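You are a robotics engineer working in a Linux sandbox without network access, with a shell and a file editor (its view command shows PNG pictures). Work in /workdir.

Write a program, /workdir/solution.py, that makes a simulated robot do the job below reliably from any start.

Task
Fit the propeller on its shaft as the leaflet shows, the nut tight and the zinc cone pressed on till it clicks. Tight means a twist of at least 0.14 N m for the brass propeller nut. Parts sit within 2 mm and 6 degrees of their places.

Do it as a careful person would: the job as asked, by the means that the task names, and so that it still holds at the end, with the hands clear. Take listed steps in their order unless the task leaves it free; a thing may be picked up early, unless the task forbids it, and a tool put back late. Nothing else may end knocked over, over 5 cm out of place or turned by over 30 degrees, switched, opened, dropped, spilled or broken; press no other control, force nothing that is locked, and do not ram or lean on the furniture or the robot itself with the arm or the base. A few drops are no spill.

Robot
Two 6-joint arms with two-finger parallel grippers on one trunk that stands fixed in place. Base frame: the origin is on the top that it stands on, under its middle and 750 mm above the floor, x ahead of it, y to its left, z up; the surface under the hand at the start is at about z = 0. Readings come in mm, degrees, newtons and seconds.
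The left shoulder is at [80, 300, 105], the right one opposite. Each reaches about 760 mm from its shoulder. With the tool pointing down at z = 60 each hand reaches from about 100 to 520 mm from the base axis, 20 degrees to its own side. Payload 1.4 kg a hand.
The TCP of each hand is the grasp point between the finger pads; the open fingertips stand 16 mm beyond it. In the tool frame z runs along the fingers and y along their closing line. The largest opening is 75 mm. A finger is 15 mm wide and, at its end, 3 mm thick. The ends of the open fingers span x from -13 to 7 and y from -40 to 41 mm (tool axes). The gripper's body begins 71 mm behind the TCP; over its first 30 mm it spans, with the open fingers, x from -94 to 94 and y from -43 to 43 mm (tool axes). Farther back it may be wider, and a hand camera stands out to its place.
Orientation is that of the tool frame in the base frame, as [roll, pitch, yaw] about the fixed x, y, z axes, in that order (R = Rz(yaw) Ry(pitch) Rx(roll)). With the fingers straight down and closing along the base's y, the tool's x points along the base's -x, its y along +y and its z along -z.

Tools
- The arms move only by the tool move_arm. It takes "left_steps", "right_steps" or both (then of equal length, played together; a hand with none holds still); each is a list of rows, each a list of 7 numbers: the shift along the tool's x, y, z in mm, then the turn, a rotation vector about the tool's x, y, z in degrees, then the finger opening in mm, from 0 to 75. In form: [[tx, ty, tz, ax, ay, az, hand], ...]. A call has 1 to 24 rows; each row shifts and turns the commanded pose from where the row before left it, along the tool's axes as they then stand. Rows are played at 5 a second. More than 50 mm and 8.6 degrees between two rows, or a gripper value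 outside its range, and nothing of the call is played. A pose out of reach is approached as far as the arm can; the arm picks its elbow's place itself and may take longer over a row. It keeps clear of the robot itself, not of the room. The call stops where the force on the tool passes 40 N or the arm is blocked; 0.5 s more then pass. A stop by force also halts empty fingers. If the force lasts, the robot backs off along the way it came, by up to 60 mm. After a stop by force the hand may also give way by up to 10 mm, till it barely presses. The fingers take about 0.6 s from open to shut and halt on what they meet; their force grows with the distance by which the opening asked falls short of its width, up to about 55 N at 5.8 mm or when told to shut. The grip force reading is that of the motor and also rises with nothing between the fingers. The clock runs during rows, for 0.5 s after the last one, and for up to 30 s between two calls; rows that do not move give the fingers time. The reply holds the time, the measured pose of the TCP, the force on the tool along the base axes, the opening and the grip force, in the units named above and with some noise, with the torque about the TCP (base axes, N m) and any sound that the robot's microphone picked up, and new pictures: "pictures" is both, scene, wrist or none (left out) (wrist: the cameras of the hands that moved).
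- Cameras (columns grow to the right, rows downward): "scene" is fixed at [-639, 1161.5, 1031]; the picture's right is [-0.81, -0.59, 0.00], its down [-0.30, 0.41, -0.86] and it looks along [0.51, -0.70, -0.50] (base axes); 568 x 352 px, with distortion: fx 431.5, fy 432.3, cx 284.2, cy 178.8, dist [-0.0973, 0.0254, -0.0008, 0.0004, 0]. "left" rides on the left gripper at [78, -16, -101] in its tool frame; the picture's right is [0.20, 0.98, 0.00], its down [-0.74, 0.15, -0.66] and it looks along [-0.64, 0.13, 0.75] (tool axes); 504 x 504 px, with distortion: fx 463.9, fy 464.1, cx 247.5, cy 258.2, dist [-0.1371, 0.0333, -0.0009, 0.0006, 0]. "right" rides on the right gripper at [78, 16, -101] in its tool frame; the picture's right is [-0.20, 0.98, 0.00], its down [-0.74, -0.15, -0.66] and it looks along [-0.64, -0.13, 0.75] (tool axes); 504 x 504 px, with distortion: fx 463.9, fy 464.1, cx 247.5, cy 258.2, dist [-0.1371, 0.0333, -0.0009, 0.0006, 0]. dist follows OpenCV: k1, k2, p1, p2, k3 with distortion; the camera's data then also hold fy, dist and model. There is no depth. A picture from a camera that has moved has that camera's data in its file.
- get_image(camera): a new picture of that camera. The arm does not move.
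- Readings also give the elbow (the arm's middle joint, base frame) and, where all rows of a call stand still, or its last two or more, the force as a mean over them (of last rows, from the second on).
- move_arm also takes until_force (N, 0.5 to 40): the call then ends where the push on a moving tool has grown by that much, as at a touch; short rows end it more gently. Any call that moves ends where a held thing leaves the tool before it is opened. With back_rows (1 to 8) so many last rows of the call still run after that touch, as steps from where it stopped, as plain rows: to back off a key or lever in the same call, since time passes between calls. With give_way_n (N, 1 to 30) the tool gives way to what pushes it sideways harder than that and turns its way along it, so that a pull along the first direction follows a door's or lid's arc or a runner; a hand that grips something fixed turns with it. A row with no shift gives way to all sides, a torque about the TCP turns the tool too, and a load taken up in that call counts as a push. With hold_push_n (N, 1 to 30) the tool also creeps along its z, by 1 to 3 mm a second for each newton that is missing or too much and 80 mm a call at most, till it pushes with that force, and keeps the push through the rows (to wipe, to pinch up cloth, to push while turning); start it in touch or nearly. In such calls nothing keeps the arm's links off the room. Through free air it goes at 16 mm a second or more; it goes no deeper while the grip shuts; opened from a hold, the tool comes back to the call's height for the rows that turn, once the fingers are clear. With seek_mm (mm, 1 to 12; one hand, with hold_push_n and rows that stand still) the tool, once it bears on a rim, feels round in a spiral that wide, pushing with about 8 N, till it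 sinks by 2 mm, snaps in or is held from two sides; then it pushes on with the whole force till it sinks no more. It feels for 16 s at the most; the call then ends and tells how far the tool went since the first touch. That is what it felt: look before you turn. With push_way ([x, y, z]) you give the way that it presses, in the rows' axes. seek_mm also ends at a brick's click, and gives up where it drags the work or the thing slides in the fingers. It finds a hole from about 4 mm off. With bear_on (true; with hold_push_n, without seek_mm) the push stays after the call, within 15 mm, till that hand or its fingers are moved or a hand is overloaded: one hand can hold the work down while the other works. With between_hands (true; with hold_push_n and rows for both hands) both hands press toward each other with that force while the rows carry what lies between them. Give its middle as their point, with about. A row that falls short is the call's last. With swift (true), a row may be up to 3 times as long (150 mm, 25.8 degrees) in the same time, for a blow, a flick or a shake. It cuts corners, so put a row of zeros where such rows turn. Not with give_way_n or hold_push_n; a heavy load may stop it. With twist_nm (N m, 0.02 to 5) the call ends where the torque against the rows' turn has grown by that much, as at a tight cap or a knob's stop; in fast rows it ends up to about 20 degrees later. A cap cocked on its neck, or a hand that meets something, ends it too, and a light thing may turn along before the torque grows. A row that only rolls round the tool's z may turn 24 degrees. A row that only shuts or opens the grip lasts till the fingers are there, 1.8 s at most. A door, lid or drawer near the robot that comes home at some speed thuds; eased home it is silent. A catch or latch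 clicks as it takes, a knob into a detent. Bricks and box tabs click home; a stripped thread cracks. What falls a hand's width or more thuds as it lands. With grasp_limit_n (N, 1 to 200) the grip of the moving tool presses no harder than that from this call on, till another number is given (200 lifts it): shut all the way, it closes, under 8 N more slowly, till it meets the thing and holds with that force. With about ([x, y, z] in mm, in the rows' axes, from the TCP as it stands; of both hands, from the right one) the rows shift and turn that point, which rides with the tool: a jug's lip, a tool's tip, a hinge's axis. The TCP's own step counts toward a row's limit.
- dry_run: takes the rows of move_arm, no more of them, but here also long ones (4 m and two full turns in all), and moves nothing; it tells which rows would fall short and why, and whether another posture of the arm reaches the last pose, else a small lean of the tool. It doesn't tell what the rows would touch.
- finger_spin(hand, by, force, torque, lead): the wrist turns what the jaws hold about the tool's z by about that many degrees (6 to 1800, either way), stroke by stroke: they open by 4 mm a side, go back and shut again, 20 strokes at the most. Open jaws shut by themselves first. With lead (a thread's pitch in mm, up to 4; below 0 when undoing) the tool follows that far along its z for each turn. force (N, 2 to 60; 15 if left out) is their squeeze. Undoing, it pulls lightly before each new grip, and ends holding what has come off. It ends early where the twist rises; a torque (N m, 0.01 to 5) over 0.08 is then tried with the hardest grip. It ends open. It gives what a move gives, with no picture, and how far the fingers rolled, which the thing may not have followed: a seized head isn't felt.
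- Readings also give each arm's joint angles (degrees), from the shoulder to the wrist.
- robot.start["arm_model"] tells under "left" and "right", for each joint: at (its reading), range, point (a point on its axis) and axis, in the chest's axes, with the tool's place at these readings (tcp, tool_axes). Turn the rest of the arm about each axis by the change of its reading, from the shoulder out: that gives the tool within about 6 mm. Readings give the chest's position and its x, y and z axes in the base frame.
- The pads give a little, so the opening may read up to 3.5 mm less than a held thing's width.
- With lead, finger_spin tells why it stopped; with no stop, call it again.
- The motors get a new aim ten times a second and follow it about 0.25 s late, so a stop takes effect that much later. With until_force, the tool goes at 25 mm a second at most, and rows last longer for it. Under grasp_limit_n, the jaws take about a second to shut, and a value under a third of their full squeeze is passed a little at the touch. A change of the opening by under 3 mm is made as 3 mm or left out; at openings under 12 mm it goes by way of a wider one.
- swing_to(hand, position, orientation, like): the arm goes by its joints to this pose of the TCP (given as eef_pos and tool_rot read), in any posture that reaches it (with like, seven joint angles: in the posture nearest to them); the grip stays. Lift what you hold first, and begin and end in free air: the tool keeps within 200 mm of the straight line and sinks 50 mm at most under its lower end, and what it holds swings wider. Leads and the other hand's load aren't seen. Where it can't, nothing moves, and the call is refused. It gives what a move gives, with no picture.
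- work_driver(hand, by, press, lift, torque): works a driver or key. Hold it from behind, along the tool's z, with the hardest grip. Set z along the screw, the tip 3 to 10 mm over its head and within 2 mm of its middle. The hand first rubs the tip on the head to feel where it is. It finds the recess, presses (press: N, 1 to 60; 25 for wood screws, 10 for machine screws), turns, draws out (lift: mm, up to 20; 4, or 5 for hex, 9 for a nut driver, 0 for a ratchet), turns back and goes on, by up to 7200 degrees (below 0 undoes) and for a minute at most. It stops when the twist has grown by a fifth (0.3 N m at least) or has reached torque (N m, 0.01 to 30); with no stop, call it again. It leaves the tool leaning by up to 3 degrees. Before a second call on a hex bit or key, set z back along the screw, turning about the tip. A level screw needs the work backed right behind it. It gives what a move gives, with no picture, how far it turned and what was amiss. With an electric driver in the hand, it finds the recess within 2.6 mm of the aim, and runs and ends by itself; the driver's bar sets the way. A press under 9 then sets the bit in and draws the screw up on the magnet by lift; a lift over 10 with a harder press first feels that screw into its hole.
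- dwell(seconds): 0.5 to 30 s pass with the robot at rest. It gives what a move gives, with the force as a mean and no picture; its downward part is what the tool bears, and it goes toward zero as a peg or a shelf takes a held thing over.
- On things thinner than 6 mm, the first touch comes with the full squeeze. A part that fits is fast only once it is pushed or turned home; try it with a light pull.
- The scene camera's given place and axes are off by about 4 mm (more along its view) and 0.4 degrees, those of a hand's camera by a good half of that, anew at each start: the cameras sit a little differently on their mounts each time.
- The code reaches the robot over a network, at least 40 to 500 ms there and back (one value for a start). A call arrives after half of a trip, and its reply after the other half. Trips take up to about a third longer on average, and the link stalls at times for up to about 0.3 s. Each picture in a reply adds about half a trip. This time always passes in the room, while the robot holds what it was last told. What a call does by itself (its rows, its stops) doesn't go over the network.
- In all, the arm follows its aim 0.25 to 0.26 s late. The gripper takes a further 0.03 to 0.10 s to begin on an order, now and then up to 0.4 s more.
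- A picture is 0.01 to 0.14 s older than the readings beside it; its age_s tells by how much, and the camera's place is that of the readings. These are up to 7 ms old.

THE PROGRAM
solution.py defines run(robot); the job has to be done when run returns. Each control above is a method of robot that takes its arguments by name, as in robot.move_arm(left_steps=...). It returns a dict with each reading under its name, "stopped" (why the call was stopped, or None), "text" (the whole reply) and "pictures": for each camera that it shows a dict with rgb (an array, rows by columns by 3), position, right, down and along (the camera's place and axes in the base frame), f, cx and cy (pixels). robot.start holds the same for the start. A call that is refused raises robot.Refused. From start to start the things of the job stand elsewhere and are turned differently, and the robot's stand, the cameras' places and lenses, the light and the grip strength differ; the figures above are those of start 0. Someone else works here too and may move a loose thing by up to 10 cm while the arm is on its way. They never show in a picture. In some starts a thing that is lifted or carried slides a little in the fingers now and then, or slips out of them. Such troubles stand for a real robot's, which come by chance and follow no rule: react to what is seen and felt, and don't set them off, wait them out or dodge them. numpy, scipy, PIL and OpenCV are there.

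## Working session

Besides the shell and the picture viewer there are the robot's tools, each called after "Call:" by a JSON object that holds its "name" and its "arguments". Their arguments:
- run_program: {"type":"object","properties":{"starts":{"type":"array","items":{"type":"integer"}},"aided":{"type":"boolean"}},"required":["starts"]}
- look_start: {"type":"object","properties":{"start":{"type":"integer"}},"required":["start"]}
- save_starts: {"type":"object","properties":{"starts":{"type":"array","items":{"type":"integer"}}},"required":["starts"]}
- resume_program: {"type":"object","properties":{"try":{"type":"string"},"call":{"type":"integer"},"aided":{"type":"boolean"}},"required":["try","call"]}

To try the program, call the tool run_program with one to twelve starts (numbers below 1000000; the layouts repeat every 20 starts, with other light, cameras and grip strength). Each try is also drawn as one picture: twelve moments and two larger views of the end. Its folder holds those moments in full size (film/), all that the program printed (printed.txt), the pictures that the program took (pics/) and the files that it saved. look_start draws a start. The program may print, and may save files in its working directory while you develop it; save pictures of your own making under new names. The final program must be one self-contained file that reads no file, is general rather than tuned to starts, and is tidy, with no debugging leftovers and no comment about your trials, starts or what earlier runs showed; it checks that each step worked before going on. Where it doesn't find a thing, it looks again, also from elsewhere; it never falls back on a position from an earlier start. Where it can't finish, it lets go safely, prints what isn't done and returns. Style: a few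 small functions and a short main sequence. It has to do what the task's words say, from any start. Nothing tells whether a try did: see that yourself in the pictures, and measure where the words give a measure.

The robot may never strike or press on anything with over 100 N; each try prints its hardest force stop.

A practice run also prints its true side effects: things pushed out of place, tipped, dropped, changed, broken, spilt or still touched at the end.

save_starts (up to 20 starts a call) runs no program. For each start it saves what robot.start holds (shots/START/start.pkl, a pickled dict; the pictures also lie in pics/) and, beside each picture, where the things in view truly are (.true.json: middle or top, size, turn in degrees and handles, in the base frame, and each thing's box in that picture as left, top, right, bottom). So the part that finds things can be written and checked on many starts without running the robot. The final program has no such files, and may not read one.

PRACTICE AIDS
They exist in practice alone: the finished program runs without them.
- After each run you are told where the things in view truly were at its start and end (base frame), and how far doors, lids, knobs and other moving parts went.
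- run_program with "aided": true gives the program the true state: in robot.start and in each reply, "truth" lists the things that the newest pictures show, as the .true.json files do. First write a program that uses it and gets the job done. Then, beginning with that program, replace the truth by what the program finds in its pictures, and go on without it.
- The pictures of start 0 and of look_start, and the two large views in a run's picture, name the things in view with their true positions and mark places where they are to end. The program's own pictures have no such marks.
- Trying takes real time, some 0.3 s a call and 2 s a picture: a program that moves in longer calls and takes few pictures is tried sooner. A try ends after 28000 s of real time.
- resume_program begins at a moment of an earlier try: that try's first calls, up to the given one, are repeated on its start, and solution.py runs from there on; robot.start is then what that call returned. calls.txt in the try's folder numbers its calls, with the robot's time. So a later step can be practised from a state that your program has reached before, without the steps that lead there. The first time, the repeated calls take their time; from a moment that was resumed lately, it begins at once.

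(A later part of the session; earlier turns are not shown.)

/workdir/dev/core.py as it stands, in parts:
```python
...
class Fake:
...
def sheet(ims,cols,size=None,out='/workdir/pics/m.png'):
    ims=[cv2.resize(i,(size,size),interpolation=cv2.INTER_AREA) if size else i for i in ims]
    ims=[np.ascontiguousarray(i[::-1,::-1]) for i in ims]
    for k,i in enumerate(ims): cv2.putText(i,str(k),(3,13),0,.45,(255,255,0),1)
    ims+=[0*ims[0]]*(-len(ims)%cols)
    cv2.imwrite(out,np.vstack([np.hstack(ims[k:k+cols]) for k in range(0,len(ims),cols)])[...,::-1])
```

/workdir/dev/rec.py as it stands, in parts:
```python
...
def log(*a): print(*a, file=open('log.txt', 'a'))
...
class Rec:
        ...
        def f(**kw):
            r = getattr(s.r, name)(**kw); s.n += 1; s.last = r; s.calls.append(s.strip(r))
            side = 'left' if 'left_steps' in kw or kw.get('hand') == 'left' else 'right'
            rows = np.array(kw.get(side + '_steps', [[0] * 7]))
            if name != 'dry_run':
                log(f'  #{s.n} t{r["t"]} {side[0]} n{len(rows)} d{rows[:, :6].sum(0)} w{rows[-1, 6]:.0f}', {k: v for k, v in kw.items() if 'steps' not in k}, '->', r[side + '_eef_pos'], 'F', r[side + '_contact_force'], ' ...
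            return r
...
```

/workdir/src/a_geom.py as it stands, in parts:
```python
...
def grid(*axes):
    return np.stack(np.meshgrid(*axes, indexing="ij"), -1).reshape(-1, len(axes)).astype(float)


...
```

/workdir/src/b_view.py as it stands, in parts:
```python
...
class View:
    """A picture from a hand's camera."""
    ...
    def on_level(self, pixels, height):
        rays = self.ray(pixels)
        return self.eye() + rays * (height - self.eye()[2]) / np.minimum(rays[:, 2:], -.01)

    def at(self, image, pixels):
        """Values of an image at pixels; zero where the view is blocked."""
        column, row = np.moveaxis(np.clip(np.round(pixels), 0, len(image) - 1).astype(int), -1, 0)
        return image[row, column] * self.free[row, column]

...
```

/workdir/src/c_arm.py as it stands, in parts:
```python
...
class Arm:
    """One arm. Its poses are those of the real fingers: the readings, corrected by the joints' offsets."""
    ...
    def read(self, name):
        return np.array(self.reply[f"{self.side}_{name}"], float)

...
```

Call:
{"name": "run_program", "arguments": {"starts": [0,1,3,4,6,8,9,10,13,14,16,17], "aided": true}}

```text
start 0: the program ran to its end; ended at 32 s after 24 calls; force stops 0; side effects: none; picture: runs/009_start0/film.png
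truly, at the start (base frame, mm): propeller shaft stand middle [287.0, 51.0, 80.0], turned -179.0 degrees; brass thrust washer middle [286.0, -121.0, 14.0], turned 174.0 degrees; white propeller middle [269.0, 270.0, 37.0], turned -90.0 degrees; orange drive sleeve middle [300.0, -331.0, 36.0], turned 62.0 degrees; steel spacer middle [378.0, -282.0, 13.0], turned -134.0 degrees; brass propeller nut middle [161.0, -173.0, 15.0], turned -61.0 degrees; zinc nose cone middle [369.0, -353.0, 21.0], turned 72.0 degrees; propeller board middle [266.0, 279.0, 11.0], turned -90.0 degrees; hardware board middle [265.0, -221.0, 11.0], turned -90.0 degrees; propeller leaflet middle [536.0, 49.0, 133.0], turned -88.0 degrees; spark plug block middle [174.0, -645.0, 15.0], turned -180.0 degrees
truly, at the end (base frame, mm): propeller shaft stand middle [287.0, 51.0, 80.0], turned -179.0 degrees; brass thrust washer middle [286.0, -121.0, 14.0], turned 174.0 degrees; white propeller middle [269.0, 270.0, 37.0], turned -90.0 degrees; orange drive sleeve middle [300.0, -331.0, 36.0], turned 62.0 degrees; steel spacer middle [378.0, -282.0, 13.0], turned -134.0 degrees; brass propeller nut middle [161.0, -173.0, 15.0], turned -61.0 degrees; zinc nose cone middle [369.0, -353.0, 21.0], turned 72.0 degrees; hardware board middle [265.0, -221.0, 11.0], turned -90.0 degrees; propeller board middle [266.0, 279.0, 11.0], turned -90.0 degrees; spark plug block middle [174.0, -645.0, 15.0], turned -180.0 degrees

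start 1: the program ran to its end; ended at 37 s after 24 calls; force stops 0; side effects: none; picture: runs/009_start1/film.png
truly, at the start (base frame, mm): propeller shaft stand middle [323.0, 145.0, 80.0], turned 7.0 degrees; brass thrust washer middle [399.0, -139.0, 14.0], turned 118.0 degrees; white propeller middle [375.0, 345.0, 37.0], turned -8.0 degrees; orange drive sleeve middle [443.0, -49.0, 36.0], turned -78.0 degrees; steel spacer middle [356.0, -218.0, 13.0], turned -125.0 degrees; dark lock washer middle [285.0, -55.0, 18.0], turned -90.0 degrees; brass propeller nut middle [179.0, -31.0, 12.0], turned -90.0 degrees; zinc nose cone middle [299.0, -224.0, 25.0], turned -43.0 degrees; propeller board middle [315.0, 375.0, 11.0], turned -90.0 degrees; hardware board middle [315.0, -125.0, 11.0], turned -90.0 degrees; propeller leaflet middle [585.0, 125.0, 133.0], turned -90.0 degrees; used spark plug middle [260.0, -545.0, 45.0], turned -180.0 degrees; used spark plug middle [224.0, -545.0, 45.0], turned -180.0 degrees; spark plug block middle [224.0, -545.0, 15.0], turned -180.0 degrees; plug tester hood middle [468.0, -650.0, 127.0], turned to -0.0 degrees (shut 0.0, open 100.0); spark plug tester middle [445.0, -650.0, 68.0], turned -90.0 degrees
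truly, at the end (base frame, mm): propeller shaft stand middle [323.0, 145.0, 80.0], turned 7.0 degrees; brass thrust washer middle [399.0, -139.0, 14.0], turned 118.0 degrees; white propeller middle [375.0, 345.0, 37.0], turned -8.0 degrees; orange drive sleeve middle [443.0, -49.0, 36.0], turned -78.0 degrees; steel spacer middle [356.0, -218.0, 13.0], turned -125.0 degrees; dark lock washer middle [285.0, -55.0, 18.0], turned -90.0 degrees; brass propeller nut middle [179.0, -31.0, 12.0], turned -90.0 degrees; zinc nose cone middle [299.0, -224.0, 25.0], turned -43.0 degrees; propeller board middle [315.0, 375.0, 11.0], turned -90.0 degrees; hardware board middle [315.0, -125.0, 11.0], turned -90.0 degrees; used spark plug middle [260.0, -545.0, 45.0], turned -180.0 degrees; used spark plug middle [224.0, -545.0, 45.0], turned -180.0 degrees; spark plug block middle [224.0, -545.0, 15.0], turned -180.0 degrees; spark plug tester test key middle [384.0, -672.0, 50.0], slid to -0.0 (shut 0.0, open 2.0); plug tester hood middle [468.0, -650.0, 127.0], turned to -0.0 degrees (shut 0.0, open 100.0); spark plug tester middle [445.0, -650.0, 68.0], turned -90.0 degrees
truly, parts that move: plug tester hood turns from 0 (shut) to 100 (open) degrees: -0 at the start, -0 to -0 on the way, -0 at the end; spark plug tester test key slides from 0 (shut) to 2 (open) mm: -0 at the start, -0 to -0 on the way, -0 at the end

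start 3: the program ran to its end; ended at 37 s after 24 calls; force stops 0; side effects: none; picture: runs/009_start3/film.png
truly, at the start (base frame, mm): propeller shaft stand middle [305.0, 35.0, 80.0], turned 16.0 degrees; brass thrust washer middle [219.0, -136.0, 14.0], turned -154.0 degrees; white propeller middle [319.0, 266.0, 37.0], turned -90.0 degrees; orange drive sleeve middle [496.0, -231.0, 16.0], turned -88.0 degrees; steel spacer middle [364.0, -152.0, 13.0], turned -158.0 degrees; dark lock washer middle [285.0, -155.0, 18.0], turned -90.0 degrees; brass propeller nut middle [402.0, -355.0, 11.0], turned 87.0 degrees; zinc nose cone middle [339.0, -227.0, 25.0], turned 172.0 degrees; propeller board middle [315.0, 275.0, 11.0], turned -90.0 degrees; hardware board middle [315.0, -225.0, 11.0], turned -90.0 degrees; propeller leaflet middle [576.0, 12.0, 133.0], turned -89.0 degrees; used spark plug middle [260.0, -645.0, 45.0], turned -180.0 degrees; used spark plug middle [224.0, -645.0, 45.0], turned -180.0 degrees; spark plug block middle [224.0, -645.0, 15.0], turned -180.0 degrees
truly, at the end (base frame, mm): propeller shaft stand middle [305.0, 35.0, 80.0], turned 16.0 degrees; brass thrust washer middle [219.0, -136.0, 14.0], turned -154.0 degrees; white propeller middle [319.0, 266.0, 37.0], turned -90.0 degrees; orange drive sleeve middle [496.0, -231.0, 16.0], turned -88.0 degrees; steel spacer middle [364.0, -152.0, 13.0], turned -158.0 degrees; dark lock washer middle [285.0, -155.0, 18.0], turned -90.0 degrees; brass propeller nut middle [402.0, -355.0, 11.0], turned 87.0 degrees; zinc nose cone middle [339.0, -227.0, 25.0], turned 172.0 degrees; hardware board middle [315.0, -225.0, 11.0], turned -90.0 degrees; propeller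 board middle [315.0, 275.0, 11.0], turned -90.0 degrees; used spark plug middle [260.0, -645.0, 45.0], turned -180.0 degrees; spark plug block middle [224.0, -645.0, 15.0], turned -180.0 degrees
truly, parts that move: plug tester hood turns from 0 (shut) to 100 (open) degrees: -0 at the start, -0 to -0 on the way, -0 at the end

start 4: the program ran to its end; ended at 34 s after 24 calls; force stops 0; side effects: none; picture: runs/009_start4/film.png
truly, at the start (base frame, mm): propeller shaft stand middle [323.0, 34.0, 80.0], turned 95.0 degrees; brass thrust washer middle [454.0, -242.0, 10.0], turned 166.0 degrees; white propeller middle [319.0, 266.0, 37.0], turned -90.0 degrees; orange drive sleeve middle [198.0, -115.0, 36.0], turned -140.0 degrees; steel spacer middle [446.0, -104.0, 10.0], turned 180.0 degrees; dark lock washer middle [285.0, -155.0, 18.0], turned -90.0 degrees; brass propeller nut middle [424.0, -335.0, 15.0], turned 106.0 degrees; zinc nose cone middle [410.0, -163.0, 25.0], turned -93.0 degrees; propeller board middle [315.0, 275.0, 11.0], turned -90.0 degrees; hardware board middle [315.0, -225.0, 11.0], turned -90.0 degrees; propeller leaflet middle [588.0, 50.0, 133.0], turned -89.0 degrees; used spark plug middle [224.0, -645.0, 45.0], turned -180.0 degrees; spark plug block middle [224.0, -645.0, 15.0], turned -180.0 degrees
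truly, at the end (base frame, mm): propeller shaft stand middle [323.0, 34.0, 80.0], turned 95.0 degrees; brass thrust washer middle [454.0, -242.0, 10.0], turned 166.0 degrees; white propeller middle [319.0, 266.0, 37.0], turned -90.0 degrees; orange drive sleeve middle [198.0, -115.0, 36.0], turned -140.0 degrees; steel spacer middle [446.0, -104.0, 10.0], turned 180.0 degrees; dark lock washer middle [285.0, -155.0, 18.0], turned -90.0 degrees; brass propeller nut middle [424.0, -335.0, 15.0], turned 106.0 degrees; zinc nose cone middle [410.0, -163.0, 25.0], turned -93.0 degrees; hardware board middle [315.0, -225.0, 11.0], turned -90.0 degrees; propeller board middle [315.0, 275.0, 11.0], turned -90.0 degrees; used spark plug middle [260.0, -645.0, 45.0], turned -180.0 degrees; used spark plug middle [224.0, -645.0, 45.0], turned -180.0 degrees; spark plug block middle [224.0, -645.0, 15.0], turned -180.0 degrees
truly, parts that move: plug tester hood turns from 0 (shut) to 100 (open) degrees: -0 at the start, -0 to -0 on the way, -0 at the end

start 6: the program ran to its end; ended at 39 s after 24 calls; force stops 0; side effects: none; picture: runs/009_start6/film.png
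truly, at the start (base frame, mm): propeller shaft stand middle [168.0, 109.0, 80.0], turned 173.0 degrees; white propeller middle [269.0, 366.0, 37.0], turned -90.0 degrees; orange drive sleeve middle [394.0, 24.0, 16.0], turned 54.0 degrees; steel spacer middle [287.0, -65.0, 13.0], turned -4.0 degrees; dark lock washer middle [235.0, -55.0, 18.0], turned -90.0 degrees; brass propeller nut middle [145.0, -94.0, 15.0], turned 81.0 degrees; zinc nose cone middle [329.0, -243.0, 25.0], turned 98.0 degrees; propeller board middle [265.0, 375.0, 11.0], turned -90.0 degrees; propeller leaflet middle [535.0, 125.0, 133.0], turned -90.0 degrees; hardware board middle [265.0, -125.0, 11.0], turned -90.0 degrees; spark plug tester middle [395.0, -650.0, 68.0], turned -90.0 degrees
truly, at the end (base frame, mm): propeller shaft stand middle [168.0, 109.0, 80.0], turned 173.0 degrees; brass thrust washer middle [357.0, -164.0, 14.0], turned -43.0 degrees; white propeller middle [269.0, 366.0, 37.0], turned -90.0 degrees; dark lock washer middle [235.0, -55.0, 18.0], turned -90.0 degrees; brass propeller nut middle [145.0, -94.0, 15.0], turned 81.0 degrees; zinc nose cone middle [329.0, -243.0, 25.0], turned 98.0 degrees; propeller board middle [265.0, 375.0, 11.0], turned -90.0 degrees; hardware board middle [265.0, -125.0, 11.0], turned -90.0 degrees; spark plug tester middle [395.0, -650.0, 68.0], turned -90.0 degrees; propeller leaflet middle [535.0, 125.0, 133.0], turned -90.0 degrees
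truly, parts that move: plug tester hood turns from 0 (shut) to 100 (open) degrees: -0 at the start, -0 to -0 on the way, -0 at the end

start 8: the program ran to its end; ended at 30 s after 24 calls; force stops 0; side effects: none; picture: runs/009_start8/film.png
truly, at the start (base frame, mm): propeller shaft stand middle [319.0, 45.0, 80.0], turned -10.0 degrees; brass thrust washer middle [358.0, -126.0, 14.0], turned -143.0 degrees; white propeller middle [319.0, 266.0, 37.0], turned -90.0 degrees; orange drive sleeve middle [482.0, -380.0, 18.0], turned -163.0 degrees; steel spacer middle [331.0, -218.0, 13.0], turned -164.0 degrees; dark lock washer middle [285.0, -155.0, 18.0], turned -90.0 degrees; brass propeller nut middle [208.0, -158.0, 15.0], turned 120.0 degrees; zinc nose cone middle [456.0, -136.0, 21.0], turned -122.0 degrees; propeller board middle [315.0, 275.0, 11.0], turned -90.0 degrees; hardware board middle [315.0, -225.0, 11.0], turned -90.0 degrees; propeller leaflet middle [585.0, 25.0, 133.0], turned -90.0 degrees; used spark plug middle [224.0, -645.0, 45.0], turned -180.0 degrees; spark plug block middle [224.0, -645.0, 15.0], turned -180.0 degrees
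truly, at the end (base frame, mm): propeller shaft stand middle [319.0, 45.0, 80.0], turned -10.0 degrees; brass thrust washer middle [358.0, -126.0, 14.0], turned -143.0 degrees; white propeller middle [319.0, 266.0, 37.0], turned -90.0 degrees; orange drive sleeve middle [482.0, -380.0, 18.0], turned -163.0 degrees; steel spacer middle [331.0, -218.0, 13.0], turned -164.0 degrees; dark lock washer middle [285.0, -155.0, 18.0], turned -90.0 degrees; brass propeller nut middle [208.0, -158.0, 15.0], turned 120.0 degrees; zinc nose cone middle [456.0, -136.0, 21.0], turned -122.0 degrees; hardware board middle [315.0, -225.0, 11.0], turned -90.0 degrees; propeller board middle [315.0, 275.0, 11.0], turned -90.0 degrees; spark plug block middle [224.0, -645.0, 15.0], turned -180.0 degrees
truly, parts that move: plug tester hood turns from 0 (shut) to 100 (open) degrees: -0 at the start, -0 to -0 on the way, -0 at the end; spark plug tester test key slides from 0 (shut) to 2 (open) mm: -0 at the start, -0 to -0 on the way, -0 at the end

start 9: the program ran to its end; ended at 38 s after 24 calls; force stops 0; side effects: none; picture: runs/009_start9/film.png
truly, at the start (base frame, mm): propeller shaft stand middle [173.0, -76.0, 80.0], turned -79.0 degrees; brass thrust washer middle [365.0, -406.0, 14.0], turned -141.0 degrees; white propeller middle [280.0, 164.0, 37.0], turned -91.0 degrees; orange drive sleeve middle [399.0, -326.0, 36.0], turned 104.0 degrees; steel spacer middle [332.0, -338.0, 13.0], turned 23.0 degrees; dark lock washer middle [242.0, -257.0, 18.0], turned -91.0 degrees; brass propeller nut middle [390.0, -204.0, 13.0], turned -41.0 degrees; zinc nose cone middle [309.0, -485.0, 14.0], turned -61.0 degrees; hardware board middle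 [271.0, -327.0, 11.0], turned -91.0 degrees; propeller board middle [276.0, 173.0, 11.0], turned -91.0 degrees; propeller leaflet middle [535.0, -75.0, 133.0], turned -90.0 degrees
truly, at the end (base frame, mm): propeller shaft stand middle [173.0, -76.0, 80.0], turned -79.0 degrees; brass thrust washer middle [365.0, -406.0, 14.0], turned -141.0 degrees; white propeller middle [280.0, 164.0, 37.0], turned -91.0 degrees; orange drive sleeve middle [399.0, -326.0, 36.0], turned 104.0 degrees; steel spacer middle [332.0, -338.0, 13.0], turned 23.0 degrees; dark lock washer middle [242.0, -257.0, 18.0], turned -91.0 degrees; brass propeller nut middle [390.0, -204.0, 13.0], turned -41.0 degrees; zinc nose cone middle [309.0, -485.0, 14.0], turned -61.0 degrees; hardware board middle [271.0, -327.0, 11.0], turned -91.0 degrees; propeller board middle [276.0, 173.0, 11.0], turned -91.0 degrees; propeller leaflet middle [535.0, -75.0, 133.0], turned -90.0 degrees; trolling motor tiller middle [256.0, 813.0, 56.0], turned to -35.0 degrees (shut -35.0, open 35.0)
truly, parts that move: trolling motor tiller turns from -35 (shut) to 35 (open) degrees: -35 at the start, -35 to -35 on the way, -35 at the end

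start 10: the program ran to its end; ended at 33 s after 24 calls; force stops 0; side effects: none; picture: runs/009_start10/film.png
truly, at the start (base frame, mm): propeller shaft stand middle [211.0, -61.0, 80.0], turned 7.0 degrees; brass thrust washer middle [336.0, -188.0, 14.0], turned -177.0 degrees; white propeller middle [319.0, 216.0, 37.0], turned -90.0 degrees; orange drive sleeve middle [467.0, -229.0, 25.0], turned 162.0 degrees; steel spacer middle [399.0, -388.0, 13.0], turned 25.0 degrees; dark lock washer middle [285.0, -205.0, 18.0], turned -90.0 degrees; brass propeller nut middle [429.0, -315.0, 15.0], turned 130.0 degrees; zinc nose cone middle [214.0, -221.0, 25.0], turned 93.0 degrees; hardware board middle [315.0, -275.0, 11.0], turned -90.0 degrees; propeller board middle [315.0, 225.0, 11.0], turned -90.0 degrees; propeller leaflet middle [585.0, -25.0, 133.0], turned -90.0 degrees; used spark plug middle [260.0, -695.0, 45.0], turned -180.0 degrees; used spark plug middle [224.0, -695.0, 45.0], turned -180.0 degrees
truly, at the end (base frame, mm): propeller shaft stand middle [211.0, -61.0, 80.0], turned 7.0 degrees; brass thrust washer middle [336.0, -188.0, 14.0], turned -177.0 degrees; white propeller middle [319.0, 216.0, 37.0], turned -90.0 degrees; orange drive sleeve middle [467.0, -229.0, 25.0], turned 162.0 degrees; steel spacer middle [399.0, -388.0, 13.0], turned 25.0 degrees; dark lock washer middle [285.0, -205.0, 18.0], turned -90.0 degrees; brass propeller nut middle [429.0, -315.0, 15.0], turned 130.0 degrees; zinc nose cone middle [214.0, -221.0, 25.0], turned 93.0 degrees; hardware board middle [315.0, -275.0, 11.0], turned -90.0 degrees; propeller board middle [315.0, 225.0, 11.0], turned -90.0 degrees; used spark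 plug middle [260.0, -695.0, 45.0], turned -180.0 degrees; used spark plug middle [224.0, -695.0, 45.0], turned -180.0 degrees; spark plug block middle [224.0, -695.0, 15.0], turned -180.0 degrees; propeller leaflet middle [585.0, -25.0, 133.0], turned -90.0 degrees

start 13: the program ran to its end; ended at 35 s after 24 calls; force stops 0; side effects: none; picture: runs/009_start13/film.png
truly, at the start (base frame, mm): propeller shaft stand middle [256.0, 79.0, 80.0], turned 27.0 degrees; brass thrust washer middle [433.0, -131.0, 14.0], turned 150.0 degrees; white propeller middle [319.0, 316.0, 37.0], turned -90.0 degrees; orange drive sleeve middle [434.0, -20.0, 16.0], turned 95.0 degrees; steel spacer middle [424.0, -294.0, 13.0], turned 107.0 degrees; dark lock washer middle [285.0, -105.0, 18.0], turned -90.0 degrees; brass propeller nut middle [176.0, -125.0, 11.0], turned -137.0 degrees; zinc nose cone middle [299.0, -306.0, 21.0], turned -170.0 degrees; propeller board middle [315.0, 325.0, 11.0], turned -90.0 degrees; hardware board middle [315.0, -175.0, 11.0], turned -90.0 degrees; propeller leaflet middle [583.0, 107.0, 133.0], turned -89.0 degrees; plug tester hood middle [468.0, -700.0, 127.0], turned to -0.0 degrees (shut 0.0, open 100.0); spark plug tester middle [445.0, -700.0, 68.0], turned -90.0 degrees; spark plug tester test key middle [384.0, -722.0, 50.0], slid to -0.0 (shut 0.0, open 2.0)
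truly, at the end (base frame, mm): propeller shaft stand middle [256.0, 79.0, 80.0], turned 27.0 degrees; brass thrust washer middle [433.0, -131.0, 14.0], turned 150.0 degrees; white propeller middle [319.0, 316.0, 37.0], turned -90.0 degrees; orange drive sleeve middle [434.0, -20.0, 16.0], turned 95.0 degrees; steel spacer middle [424.0, -294.0, 13.0], turned 107.0 degrees; dark lock washer middle [285.0, -105.0, 18.0], turned -90.0 degrees; brass propeller nut middle [176.0, -125.0, 11.0], turned -137.0 degrees; zinc nose cone middle [299.0, -306.0, 21.0], turned -170.0 degrees; propeller board middle [315.0, 325.0, 11.0], turned -90.0 degrees; hardware board middle [315.0, -175.0, 11.0], turned -90.0 degrees
truly, parts that move: plug tester hood turns from 0 (shut) to 100 (open) degrees: -0 at the start, -0 to -0 on the way, -0 at the end; spark plug tester test key slides from 0 (shut) to 2 (open) mm: -0 at the start, -0 to -0 on the way, -0 at the end

start 14: the program ran to its end; ended at 37 s after 24 calls; force stops 0; side effects: none; picture: runs/009_start14/film.png
truly, at the start (base frame, mm): propeller shaft stand middle [300.0, -37.0, 80.0], turned -83.0 degrees; brass thrust washer middle [349.0, -188.0, 14.0], turned 5.0 degrees; white propeller middle [319.0, 216.0, 37.0], turned -90.0 degrees; orange drive sleeve middle [503.0, -396.0, 16.0], turned 159.0 degrees; steel spacer middle [442.0, -155.0, 10.0], turned -52.0 degrees; dark lock washer middle [285.0, -205.0, 18.0], turned -90.0 degrees; brass propeller nut middle [451.0, -290.0, 12.0], turned 147.0 degrees; zinc nose cone middle [301.0, -391.0, 25.0], turned 149.0 degrees; hardware board middle [315.0, -275.0, 11.0], turned -90.0 degrees; propeller board middle [315.0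, 225.0, 11.0], turned -90.0 degrees; propeller leaflet middle [589.0, -28.0, 133.0], turned -90.0 degrees; used spark plug middle [260.0, -695.0, 45.0], turned -180.0 degrees; used spark plug middle [224.0, -695.0, 45.0], turned -180.0 degrees; spark plug block middle [224.0, -695.0, 15.0], turned -180.0 degrees
truly, at the end (base frame, mm): propeller shaft stand middle [300.0, -37.0, 80.0], turned -83.0 degrees; brass thrust washer middle [349.0, -188.0, 14.0], turned 5.0 degrees; white propeller middle [319.0, 216.0, 37.0], turned -90.0 degrees; orange drive sleeve middle [503.0, -396.0, 16.0], turned 159.0 degrees; steel spacer middle [442.0, -155.0, 10.0], turned -52.0 degrees; dark lock washer middle [285.0, -205.0, 18.0], turned -90.0 degrees; brass propeller nut middle [451.0, -290.0, 12.0], turned 147.0 degrees; zinc nose cone middle [301.0, -391.0, 25.0], turned 149.0 degrees; hardware board middle [315.0, -275.0, 11.0], turned -90.0 degrees; propeller board middle [315.0, 225.0, 11.0], turned -90.0 degrees; used spark plug middle [260.0, -695.0, 45.0], turned -180.0 degrees; spark plug block middle [224.0, -695.0, 15.0], turned -180.0 degrees; propeller leaflet middle [589.0, -28.0, 133.0], turned -90.0 degrees

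start 16: the program ran to its end; ended at 31 s after 24 calls; force stops 0; side effects: none; picture: runs/009_start16/film.png
truly, at the start (base frame, mm): propeller shaft stand middle [303.0, 79.0, 80.0], turned 111.0 degrees; brass thrust washer middle [437.0, -228.0, 14.0], turned 12.0 degrees; white propeller middle [380.0, 318.0, 37.0], turned -90.0 degrees; orange drive sleeve middle [348.0, -335.0, 16.0], turned -89.0 degrees; steel spacer middle [437.0, -285.0, 13.0], turned 43.0 degrees; dark lock washer middle [285.0, -105.0, 18.0], turned -90.0 degrees; brass propeller nut middle [452.0, -75.0, 12.0], turned 154.0 degrees; zinc nose cone middle [328.0, -248.0, 25.0], turned -170.0 degrees; propeller board middle [315.0, 325.0, 11.0], turned -90.0 degrees; hardware board middle [315.0, -175.0, 11.0], turned -90.0 degrees; propeller leaflet middle [587.0, 102.0, 133.0], turned -89.0 degrees
truly, at the end (base frame, mm): propeller shaft stand middle [303.0, 79.0, 80.0], turned 111.0 degrees; brass thrust washer middle [437.0, -228.0, 14.0], turned 12.0 degrees; white propeller middle [380.0, 318.0, 37.0], turned -90.0 degrees; orange drive sleeve middle [348.0, -335.0, 16.0], turned -89.0 degrees; steel spacer middle [437.0, -285.0, 13.0], turned 43.0 degrees; dark lock washer middle [285.0, -105.0, 18.0], turned -90.0 degrees; brass propeller nut middle [452.0, -75.0, 12.0], turned 154.0 degrees; zinc nose cone middle [328.0, -248.0, 25.0], turned -170.0 degrees; propeller board middle [315.0, 325.0, 11.0], turned -90.0 degrees; hardware board middle [315.0, -175.0, 11.0], turned -90.0 degrees
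truly, parts that move: spark plug tester test key slides from 0 (shut) to 2 (open) mm: -0 at the start, -0 to -0 on the way, -0 at the end; plug tester hood turns from 0 (shut) to 100 (open) degrees: -0 at the start, -0 to -0 on the way, -0 at the end

start 17: the program ran to its end; ended at 32 s after 24 calls; force stops 0; side effects: none; picture: runs/009_start17/film.png
truly, at the start (base frame, mm): propeller shaft stand middle [168.0, -78.0, 80.0], turned -91.0 degrees; brass thrust washer middle [398.0, -358.0, 13.0], turned 89.0 degrees; white propeller middle [269.0, 166.0, 37.0], turned -90.0 degrees; orange drive sleeve middle [269.0, -415.0, 36.0], turned 63.0 degrees; steel spacer middle [386.0, -169.0, 4.0], turned -27.0 degrees; dark lock washer middle [235.0, -255.0, 18.0], turned -90.0 degrees; brass propeller nut middle [266.0, -337.0, 15.0], turned -105.0 degrees; zinc nose cone middle [151.0, -266.0, 25.0], turned -168.0 degrees; hardware board middle [265.0, -325.0, 11.0], turned -90.0 degrees; propeller board middle [265.0, 175.0, 11.0], turned -90.0 degrees; propeller leaflet middle [535.0, -75.0, 133.0], turned -90.0 degrees
truly, at the end (base frame, mm): propeller shaft stand middle [168.0, -78.0, 80.0], turned -91.0 degrees; brass thrust washer middle [398.0, -358.0, 13.0], turned 89.0 degrees; white propeller middle [269.0, 166.0, 37.0], turned -90.0 degrees; orange drive sleeve middle [269.0, -415.0, 36.0], turned 63.0 degrees; steel spacer middle [386.0, -169.0, 4.0], turned -27.0 degrees; dark lock washer middle [235.0, -255.0, 18.0], turned -90.0 degrees; brass propeller nut middle [266.0, -337.0, 15.0], turned -105.0 degrees; zinc nose cone middle [151.0, -266.0, 25.0], turned -168.0 degrees; hardware board middle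 [265.0, -325.0, 11.0], turned -90.0 degrees; propeller board middle [265.0, 175.0, 11.0], turned -90.0 degrees; propeller leaflet middle [535.0, -75.0, 133.0], turned -90.0 degrees; trolling motor tiller middle [256.0, 813.0, 56.0], turned to -35.0 degrees (shut -35.0, open 35.0)
truly, parts that move: trolling motor tiller turns from -35 (shut) to 35 (open) degrees: -35 at the start, -35 to -35 on the way, -35 at the end
```

```bash
cd /workdir; cat >> dev/core.py <<'E'
def load(run):
    D=pickle.load(open(f'/workdir/runs/{run}/log.pkl','rb'))
    for n,c in enumerate(D['calls']):
        for cam,p in c['pictures'].items(): p['rgb']=cv2.imread(f'/workdir/runs/{run}/pics/{n:03d}_{cam}.png')[...,::-1].copy()
    return D
def views_of(D,offsets=None):
    arms={s:Arm(Fake(D['calls'][0]),s) for s in ('left','right')}; out=[]
    if offsets:
        for s in arms: arms[s].offsets=offsets[s]
    for n,c in enumerate(D['calls']):
        for cam,p in c['pictures'].items():
            if cam!='scene':
                arms[cam].reply=c; v=View(p,arms[cam]); v.n=n; v.reply=c; out.append(v)
    return arms,out
def alltruth(D):
    T={}
    for c in D['calls'][::-1]:
        for t in c.get('truth',[]): T[t['name']]=t
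    return T
E
head -12 runs/009_start9/log.txt | cut -c1-220; python3 - <<'E'
exec(open('/workdir/dev/core.py').read())
ims=[]
for st in (1,9,14):
    a,V=views_of(load(f'009_start{st}')); ims+=[v.rgb for v in V[:12]]
sheet(ims,6,270)
E
```

```text
  #1 t1.8 l n5 d[150.8   2.8 -29.2  -0.3   0.1   0.2] w75 {} -> [249.3, 299.3, 160.1] F [1.4, -0.1, 1.3] M [0.0, -0.04, 0.02] w 75.0 g 0.1   
1 0.7148512485325114 30.0
  #2 t2.8 l n1 d[ 1.6  0.7 -1.1 -0.2  0.2  0.1] w75 {} -> [247.5, 299.7, 161.2] F [0.3, 0.2, 0.2] M [-0.04, 0.0, 0.03] w 75.0 g 0.0   
  #3 t3.9 l n1 d[0. 0. 0. 0. 0. 0.] w75 {'pictures': 'wrist'} -> [247.5, 299.7, 161.2] F [2.1, 0.6, 1.0] M [0.0, 0.01, 0.02] w 75.0 g 0.0   
miss [ 0.2 -0.3  0.   0.2 -0.2 -0.1]
2 0.7148512485325114 30.0
  #4 t6.0 l n6 d[   5.8 -114.1    0.2   -0.1    0.3   35.1] w75 {} -> [211.5, 193.2, 161.1] F [1.4, -0.1, 0.3] M [-0.05, 0.0, -0.01] w 75.0 g 0.0   
  #5 t7.1 l n1 d[0. 0. 0. 0. 0. 0.] w75 {'pictures': 'wrist'} -> [211.4, 193.3, 161.1] F [1.3, -0.8, 0.1] M [-0.01, -0.01, -0.03] w 75.0 g 0.0   
miss [ 2.5 -0.5  0.1  0.1  0.4  0.2]
3 0.14041942643888206 30.0
  #6 t9.1 l n5 d[  9.6 -84.8 -26.    1.7  -8.4  26.7] w75 {} -> [144.6, 142.5, 186.7] F [-0.1, 0.0, -1.4] M [0.01, 0.02, 0.01] w 75.0 g 0.1   
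  #7 t10.1 l n1 d[0. 0. 0. 0. 0. 0.] w75 {'pictures': 'wrist'} -> [144.6, 142.5, 186.8] F [0.1, -0.1, -0.3] M [-0.01, 0.02, -0.01] w 75.0 g 0.0   [ WARN:0@0.268] global loadsave.cpp:275 findDecoder imread_('/workdir/runs/009_start1/pics/005_left.png'): can't open/read file: check file path/integrity
Traceback (most recent call last):
  File "<stdin>", line 4, in <module>
  File "<string>", line 26, in load
TypeError: 'NoneType' object is not subscriptable
```

View /workdir/pics/m.png

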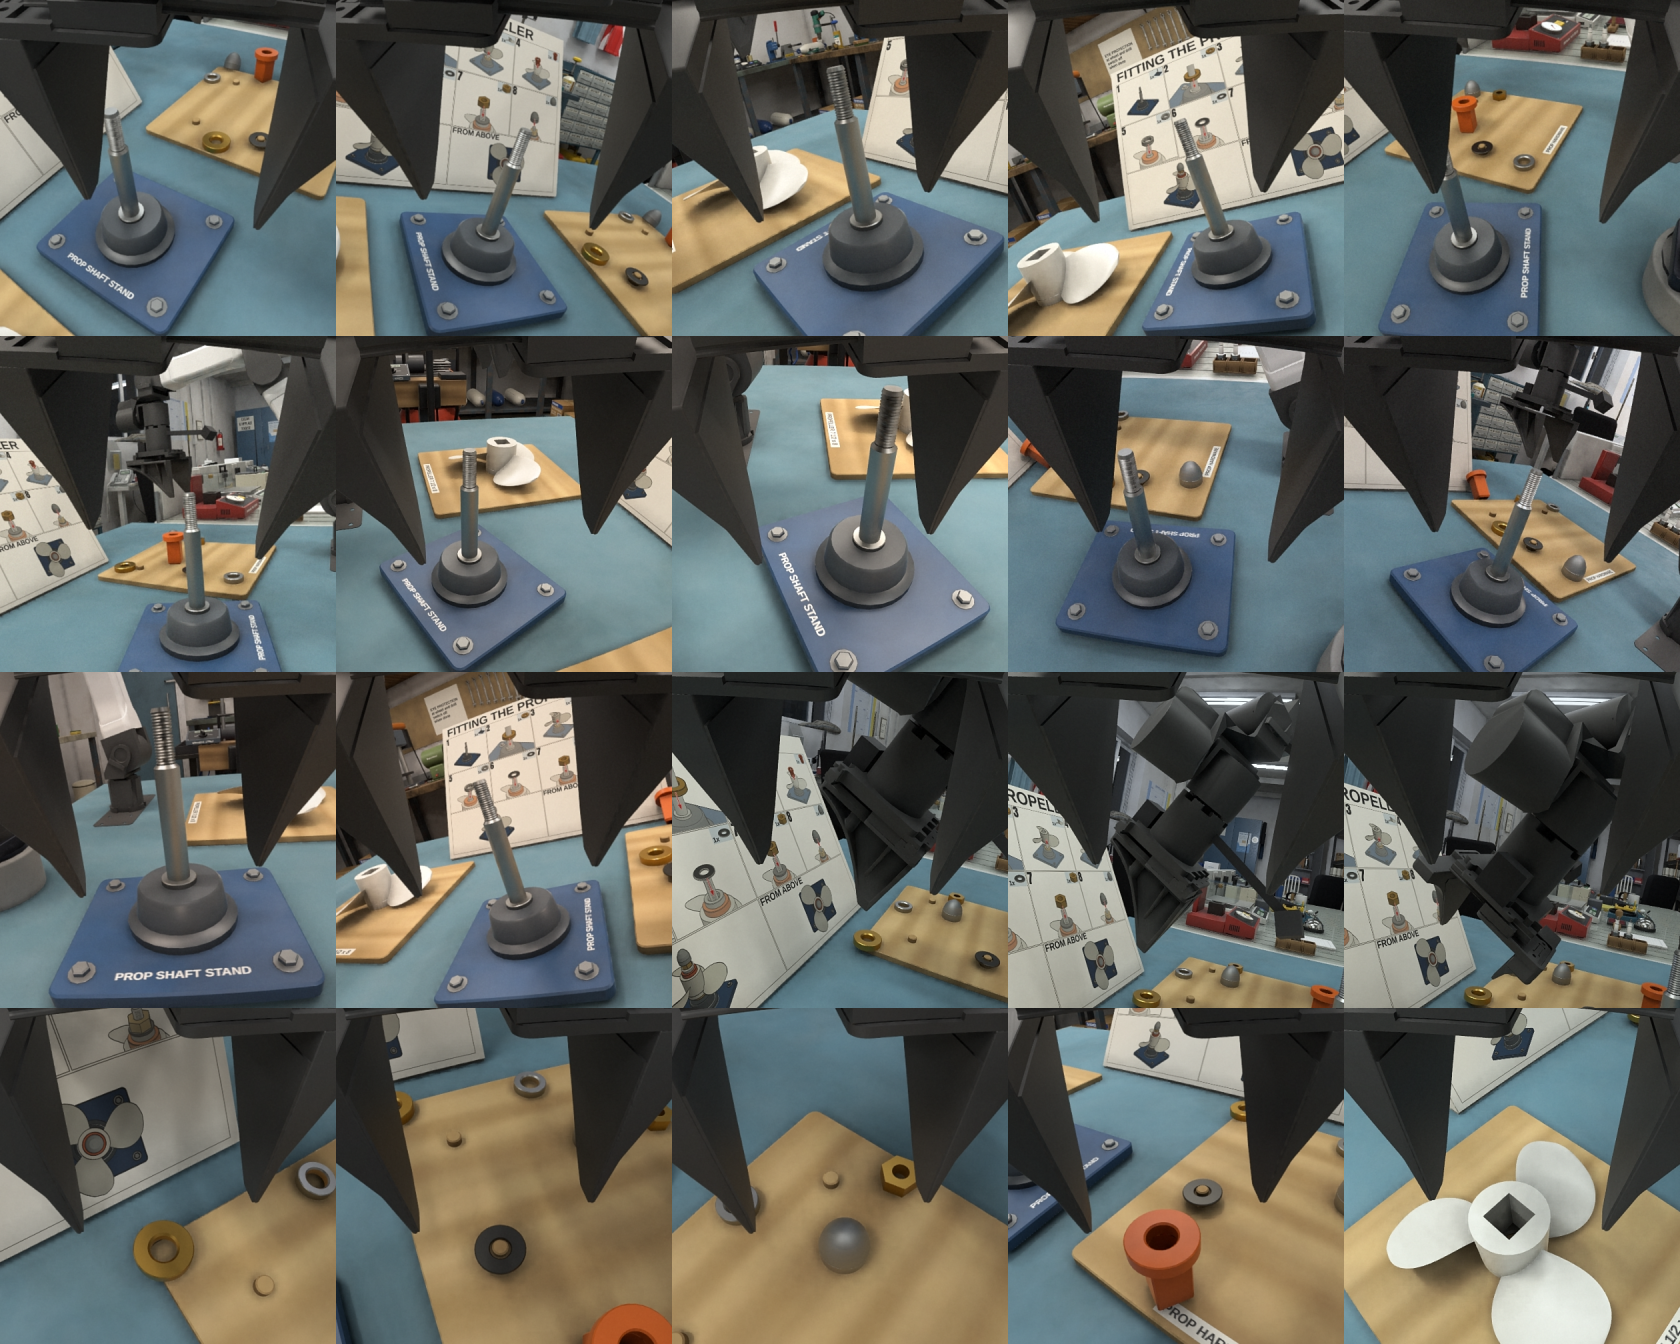

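```bash
cd /workdir; ls runs/009_start1/pics | grep png | tr '\n' ' '; echo; ls runs/009_start9/pics | grep png | tr '\n' ' '; ls runs/005_start5/pics | grep -c png; du -sh runs; df -h . | tail -1
```

```text
000_left.png 000_right.png 000_scene.png 003_left.png 006_left.png 008_left.png 011_left.png 014_right.png 017_right.png 019_right.png 022_right.png 024_right.png 027_right.png 029_right.png 
000_left.png 000_right.png 000_scene.png 003_left.png 006_left.png 008_left.png 011_left.png 014_right.png 017_right.png 019_right.png 022_right.png 025_right.png 027_right.png 030_right.png 44
343M	runs
/dev/vda        252G  1.8G   80G   3% /
```

```bash
cd /workdir; head -8 runs/009_start9/calls.txt; python3 - <<'E'
s=open('dev/core.py').read()
s=s.replace("""    for n,c in enumerate(D['calls']):
        for cam,p in c['pictures'].items(): p['rgb']=cv2.imread(f'/workdir/runs/{run}/pics/{n:03d}_{cam}.png')[...,::-1].copy()
""","""    F={cam:iter(sorted(glob.glob(f'/workdir/runs/{run}/pics/*_{cam}.png'),key=lambda f:int(f.split('/')[-1].split('_')[0]))) for cam in ('left','right','scene')}
    for n,c in enumerate(D['calls']):
        for cam,p in c['pictures'].items(): p['rgb']=cv2.imread(next(F[cam]))[...,::-1].copy()
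""")
open('dev/core.py','w').write(s)
E
python3 - <<'E'
exec(open('/workdir/dev/core.py').read())
ims=[]
for st in (1,9,14):
    a,V=views_of(load(f'009_start{st}')); ims+=[v.rgb for v in V[2:5]+V[6:12]]
sheet(ims,9,200)
E
```

```text
1 1.8 s move_arm
2 2.8 s move_arm
3 3.9 s move_arm
4 6.0 s move_arm
5 7.1 s move_arm
6 9.1 s move_arm
7 10.1 s move_arm
8 13.8 s move_arm
```

View /workdir/pics/m.png

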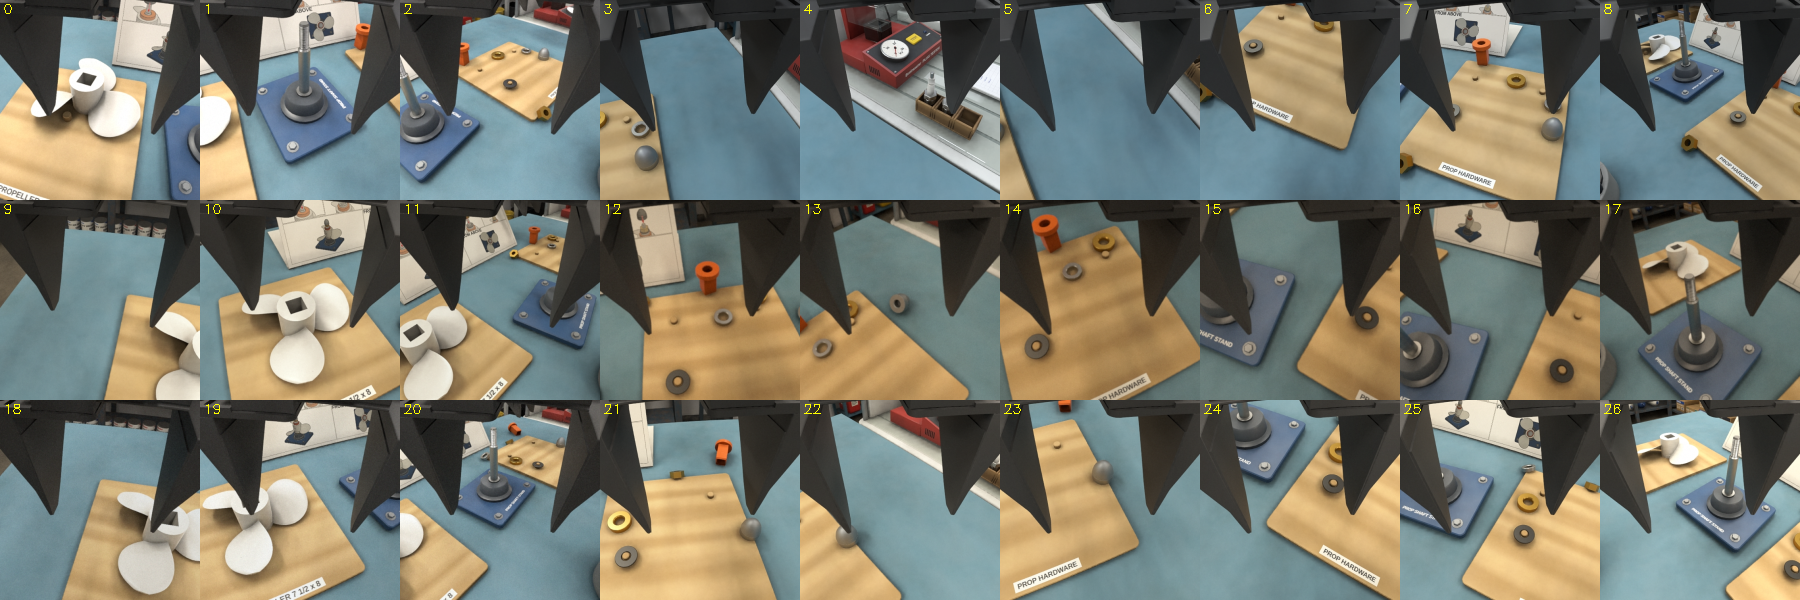

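```bash
cd /workdir; python3 - <<'E'
exec(open('/workdir/dev/core.py').read())
ims=[]
def chroma(rgb):
    L=np.log(cv2.GaussianBlur(rgb,(0,0),1.).astype(np.float32)+6); return np.dstack([L[...,0]-L[...,1],L[...,2]-L[...,1]])
for st in (0,1,3,4,6,8,9,10,13,14,16,17):
    a,V=views_of(load(f'009_start{st}'))
    V=[v for v in V if v.arm.side=='right']
    C=[];RGB=[]
    for v in V:
        uv=grid(np.arange(0,504,1),np.arange(0,430,1))[::2]; P=v.on_level(uv,0); k=(v.at(v.free,uv)>0)&(P[:,0]<500)&(np.abs(P[:,1])<420)
        i=uv[k].astype(int); C.append(chroma(v.rgb)[i[:,1],i[:,0]]); RGB.append(v.rgb[i[:,1],i[:,0]])
    C=np.vstack(C);RGB=np.vstack(RGB)
    tab=np.median(C[(C[:,0]<-.1)&(C[:,1]>-.1)],0); wood=np.median(C[(C[:,1]<-.25)],0)
    print(st,tab,wood,wood-tab,np.median(RGB[(C[:,0]<-.1)&(C[:,1]>-.1)],0),np.median(RGB[(C[:,1]<-.25)],0))
    x=np.clip(((C[:,0]+.9)*140).astype(int),0,299); y=np.clip(((.7-C[:,1])*140).astype(int),0,299)
    H=np.zeros((300,300));np.add.at(H,(y,x),1); S=np.zeros((300,300,3));np.add.at(S,(y,x),RGB/RGB.max(1,keepdims=True).clip(1))
    im=(S/H.clip(1)[...,None]*(np.log1p(H)/7).clip(0,1)[...,None]**.6*255).astype(np.uint8); im[98,:]//=2; im[98,::4]=90; im[::4,126]=90
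    ims.append(im[::-1,::-1])
sheet(ims,6)
E
```

```text
0 [-0.23  0.05] [ 0.18 -0.37] [ 0.41 -0.42] [ 95. 121. 128.] [182. 150. 101.]
1 [-0.27  0.1 ] [ 0.14 -0.3 ] [ 0.41 -0.4 ] [101. 134. 148.] [189. 162. 118.]
3 [-0.26  0.07] [ 0.14 -0.36] [ 0.41 -0.42] [ 89. 117. 127.] [179. 154. 106.]
4 [-0.22  0.09] [ 0.18 -0.31] [ 0.4  -0.39] [116. 146. 161.] [220. 183. 133.]
6 [-0.22  0.03] [ 0.19 -0.38] [ 0.41 -0.41] [112. 141. 145.] [204. 167. 112.]
8 [-0.2   0.04] [ 0.21 -0.38] [ 0.41 -0.42] [100. 123. 128.] [196. 158. 105.]
9 [-0.16 -0.03] [ 0.24 -0.45] [ 0.4  -0.43] [ 98. 117. 114.] [179. 138.  85.]
10 [-0.18  0.04] [ 0.23 -0.39] [ 0.4  -0.43] [ 89. 107. 113.] [171. 135.  89.]
13 [-0.15  0.01] [ 0.25 -0.41] [ 0.4  -0.42] [105. 123. 124.] [200. 154. 100.]
14 [-0.2   0.03] [ 0.19 -0.38] [ 0.39 -0.41] [121. 149. 155.] [221. 181. 122.]
16 [-0.21  0.05] [ 0.19 -0.37] [ 0.41 -0.42] [ 96. 121. 127.] [191. 155. 105.]
17 [-0.22  0.04] [ 0.19 -0.39] [ 0.41 -0.43] [ 99. 122. 131.] [175. 144.  95.]
```

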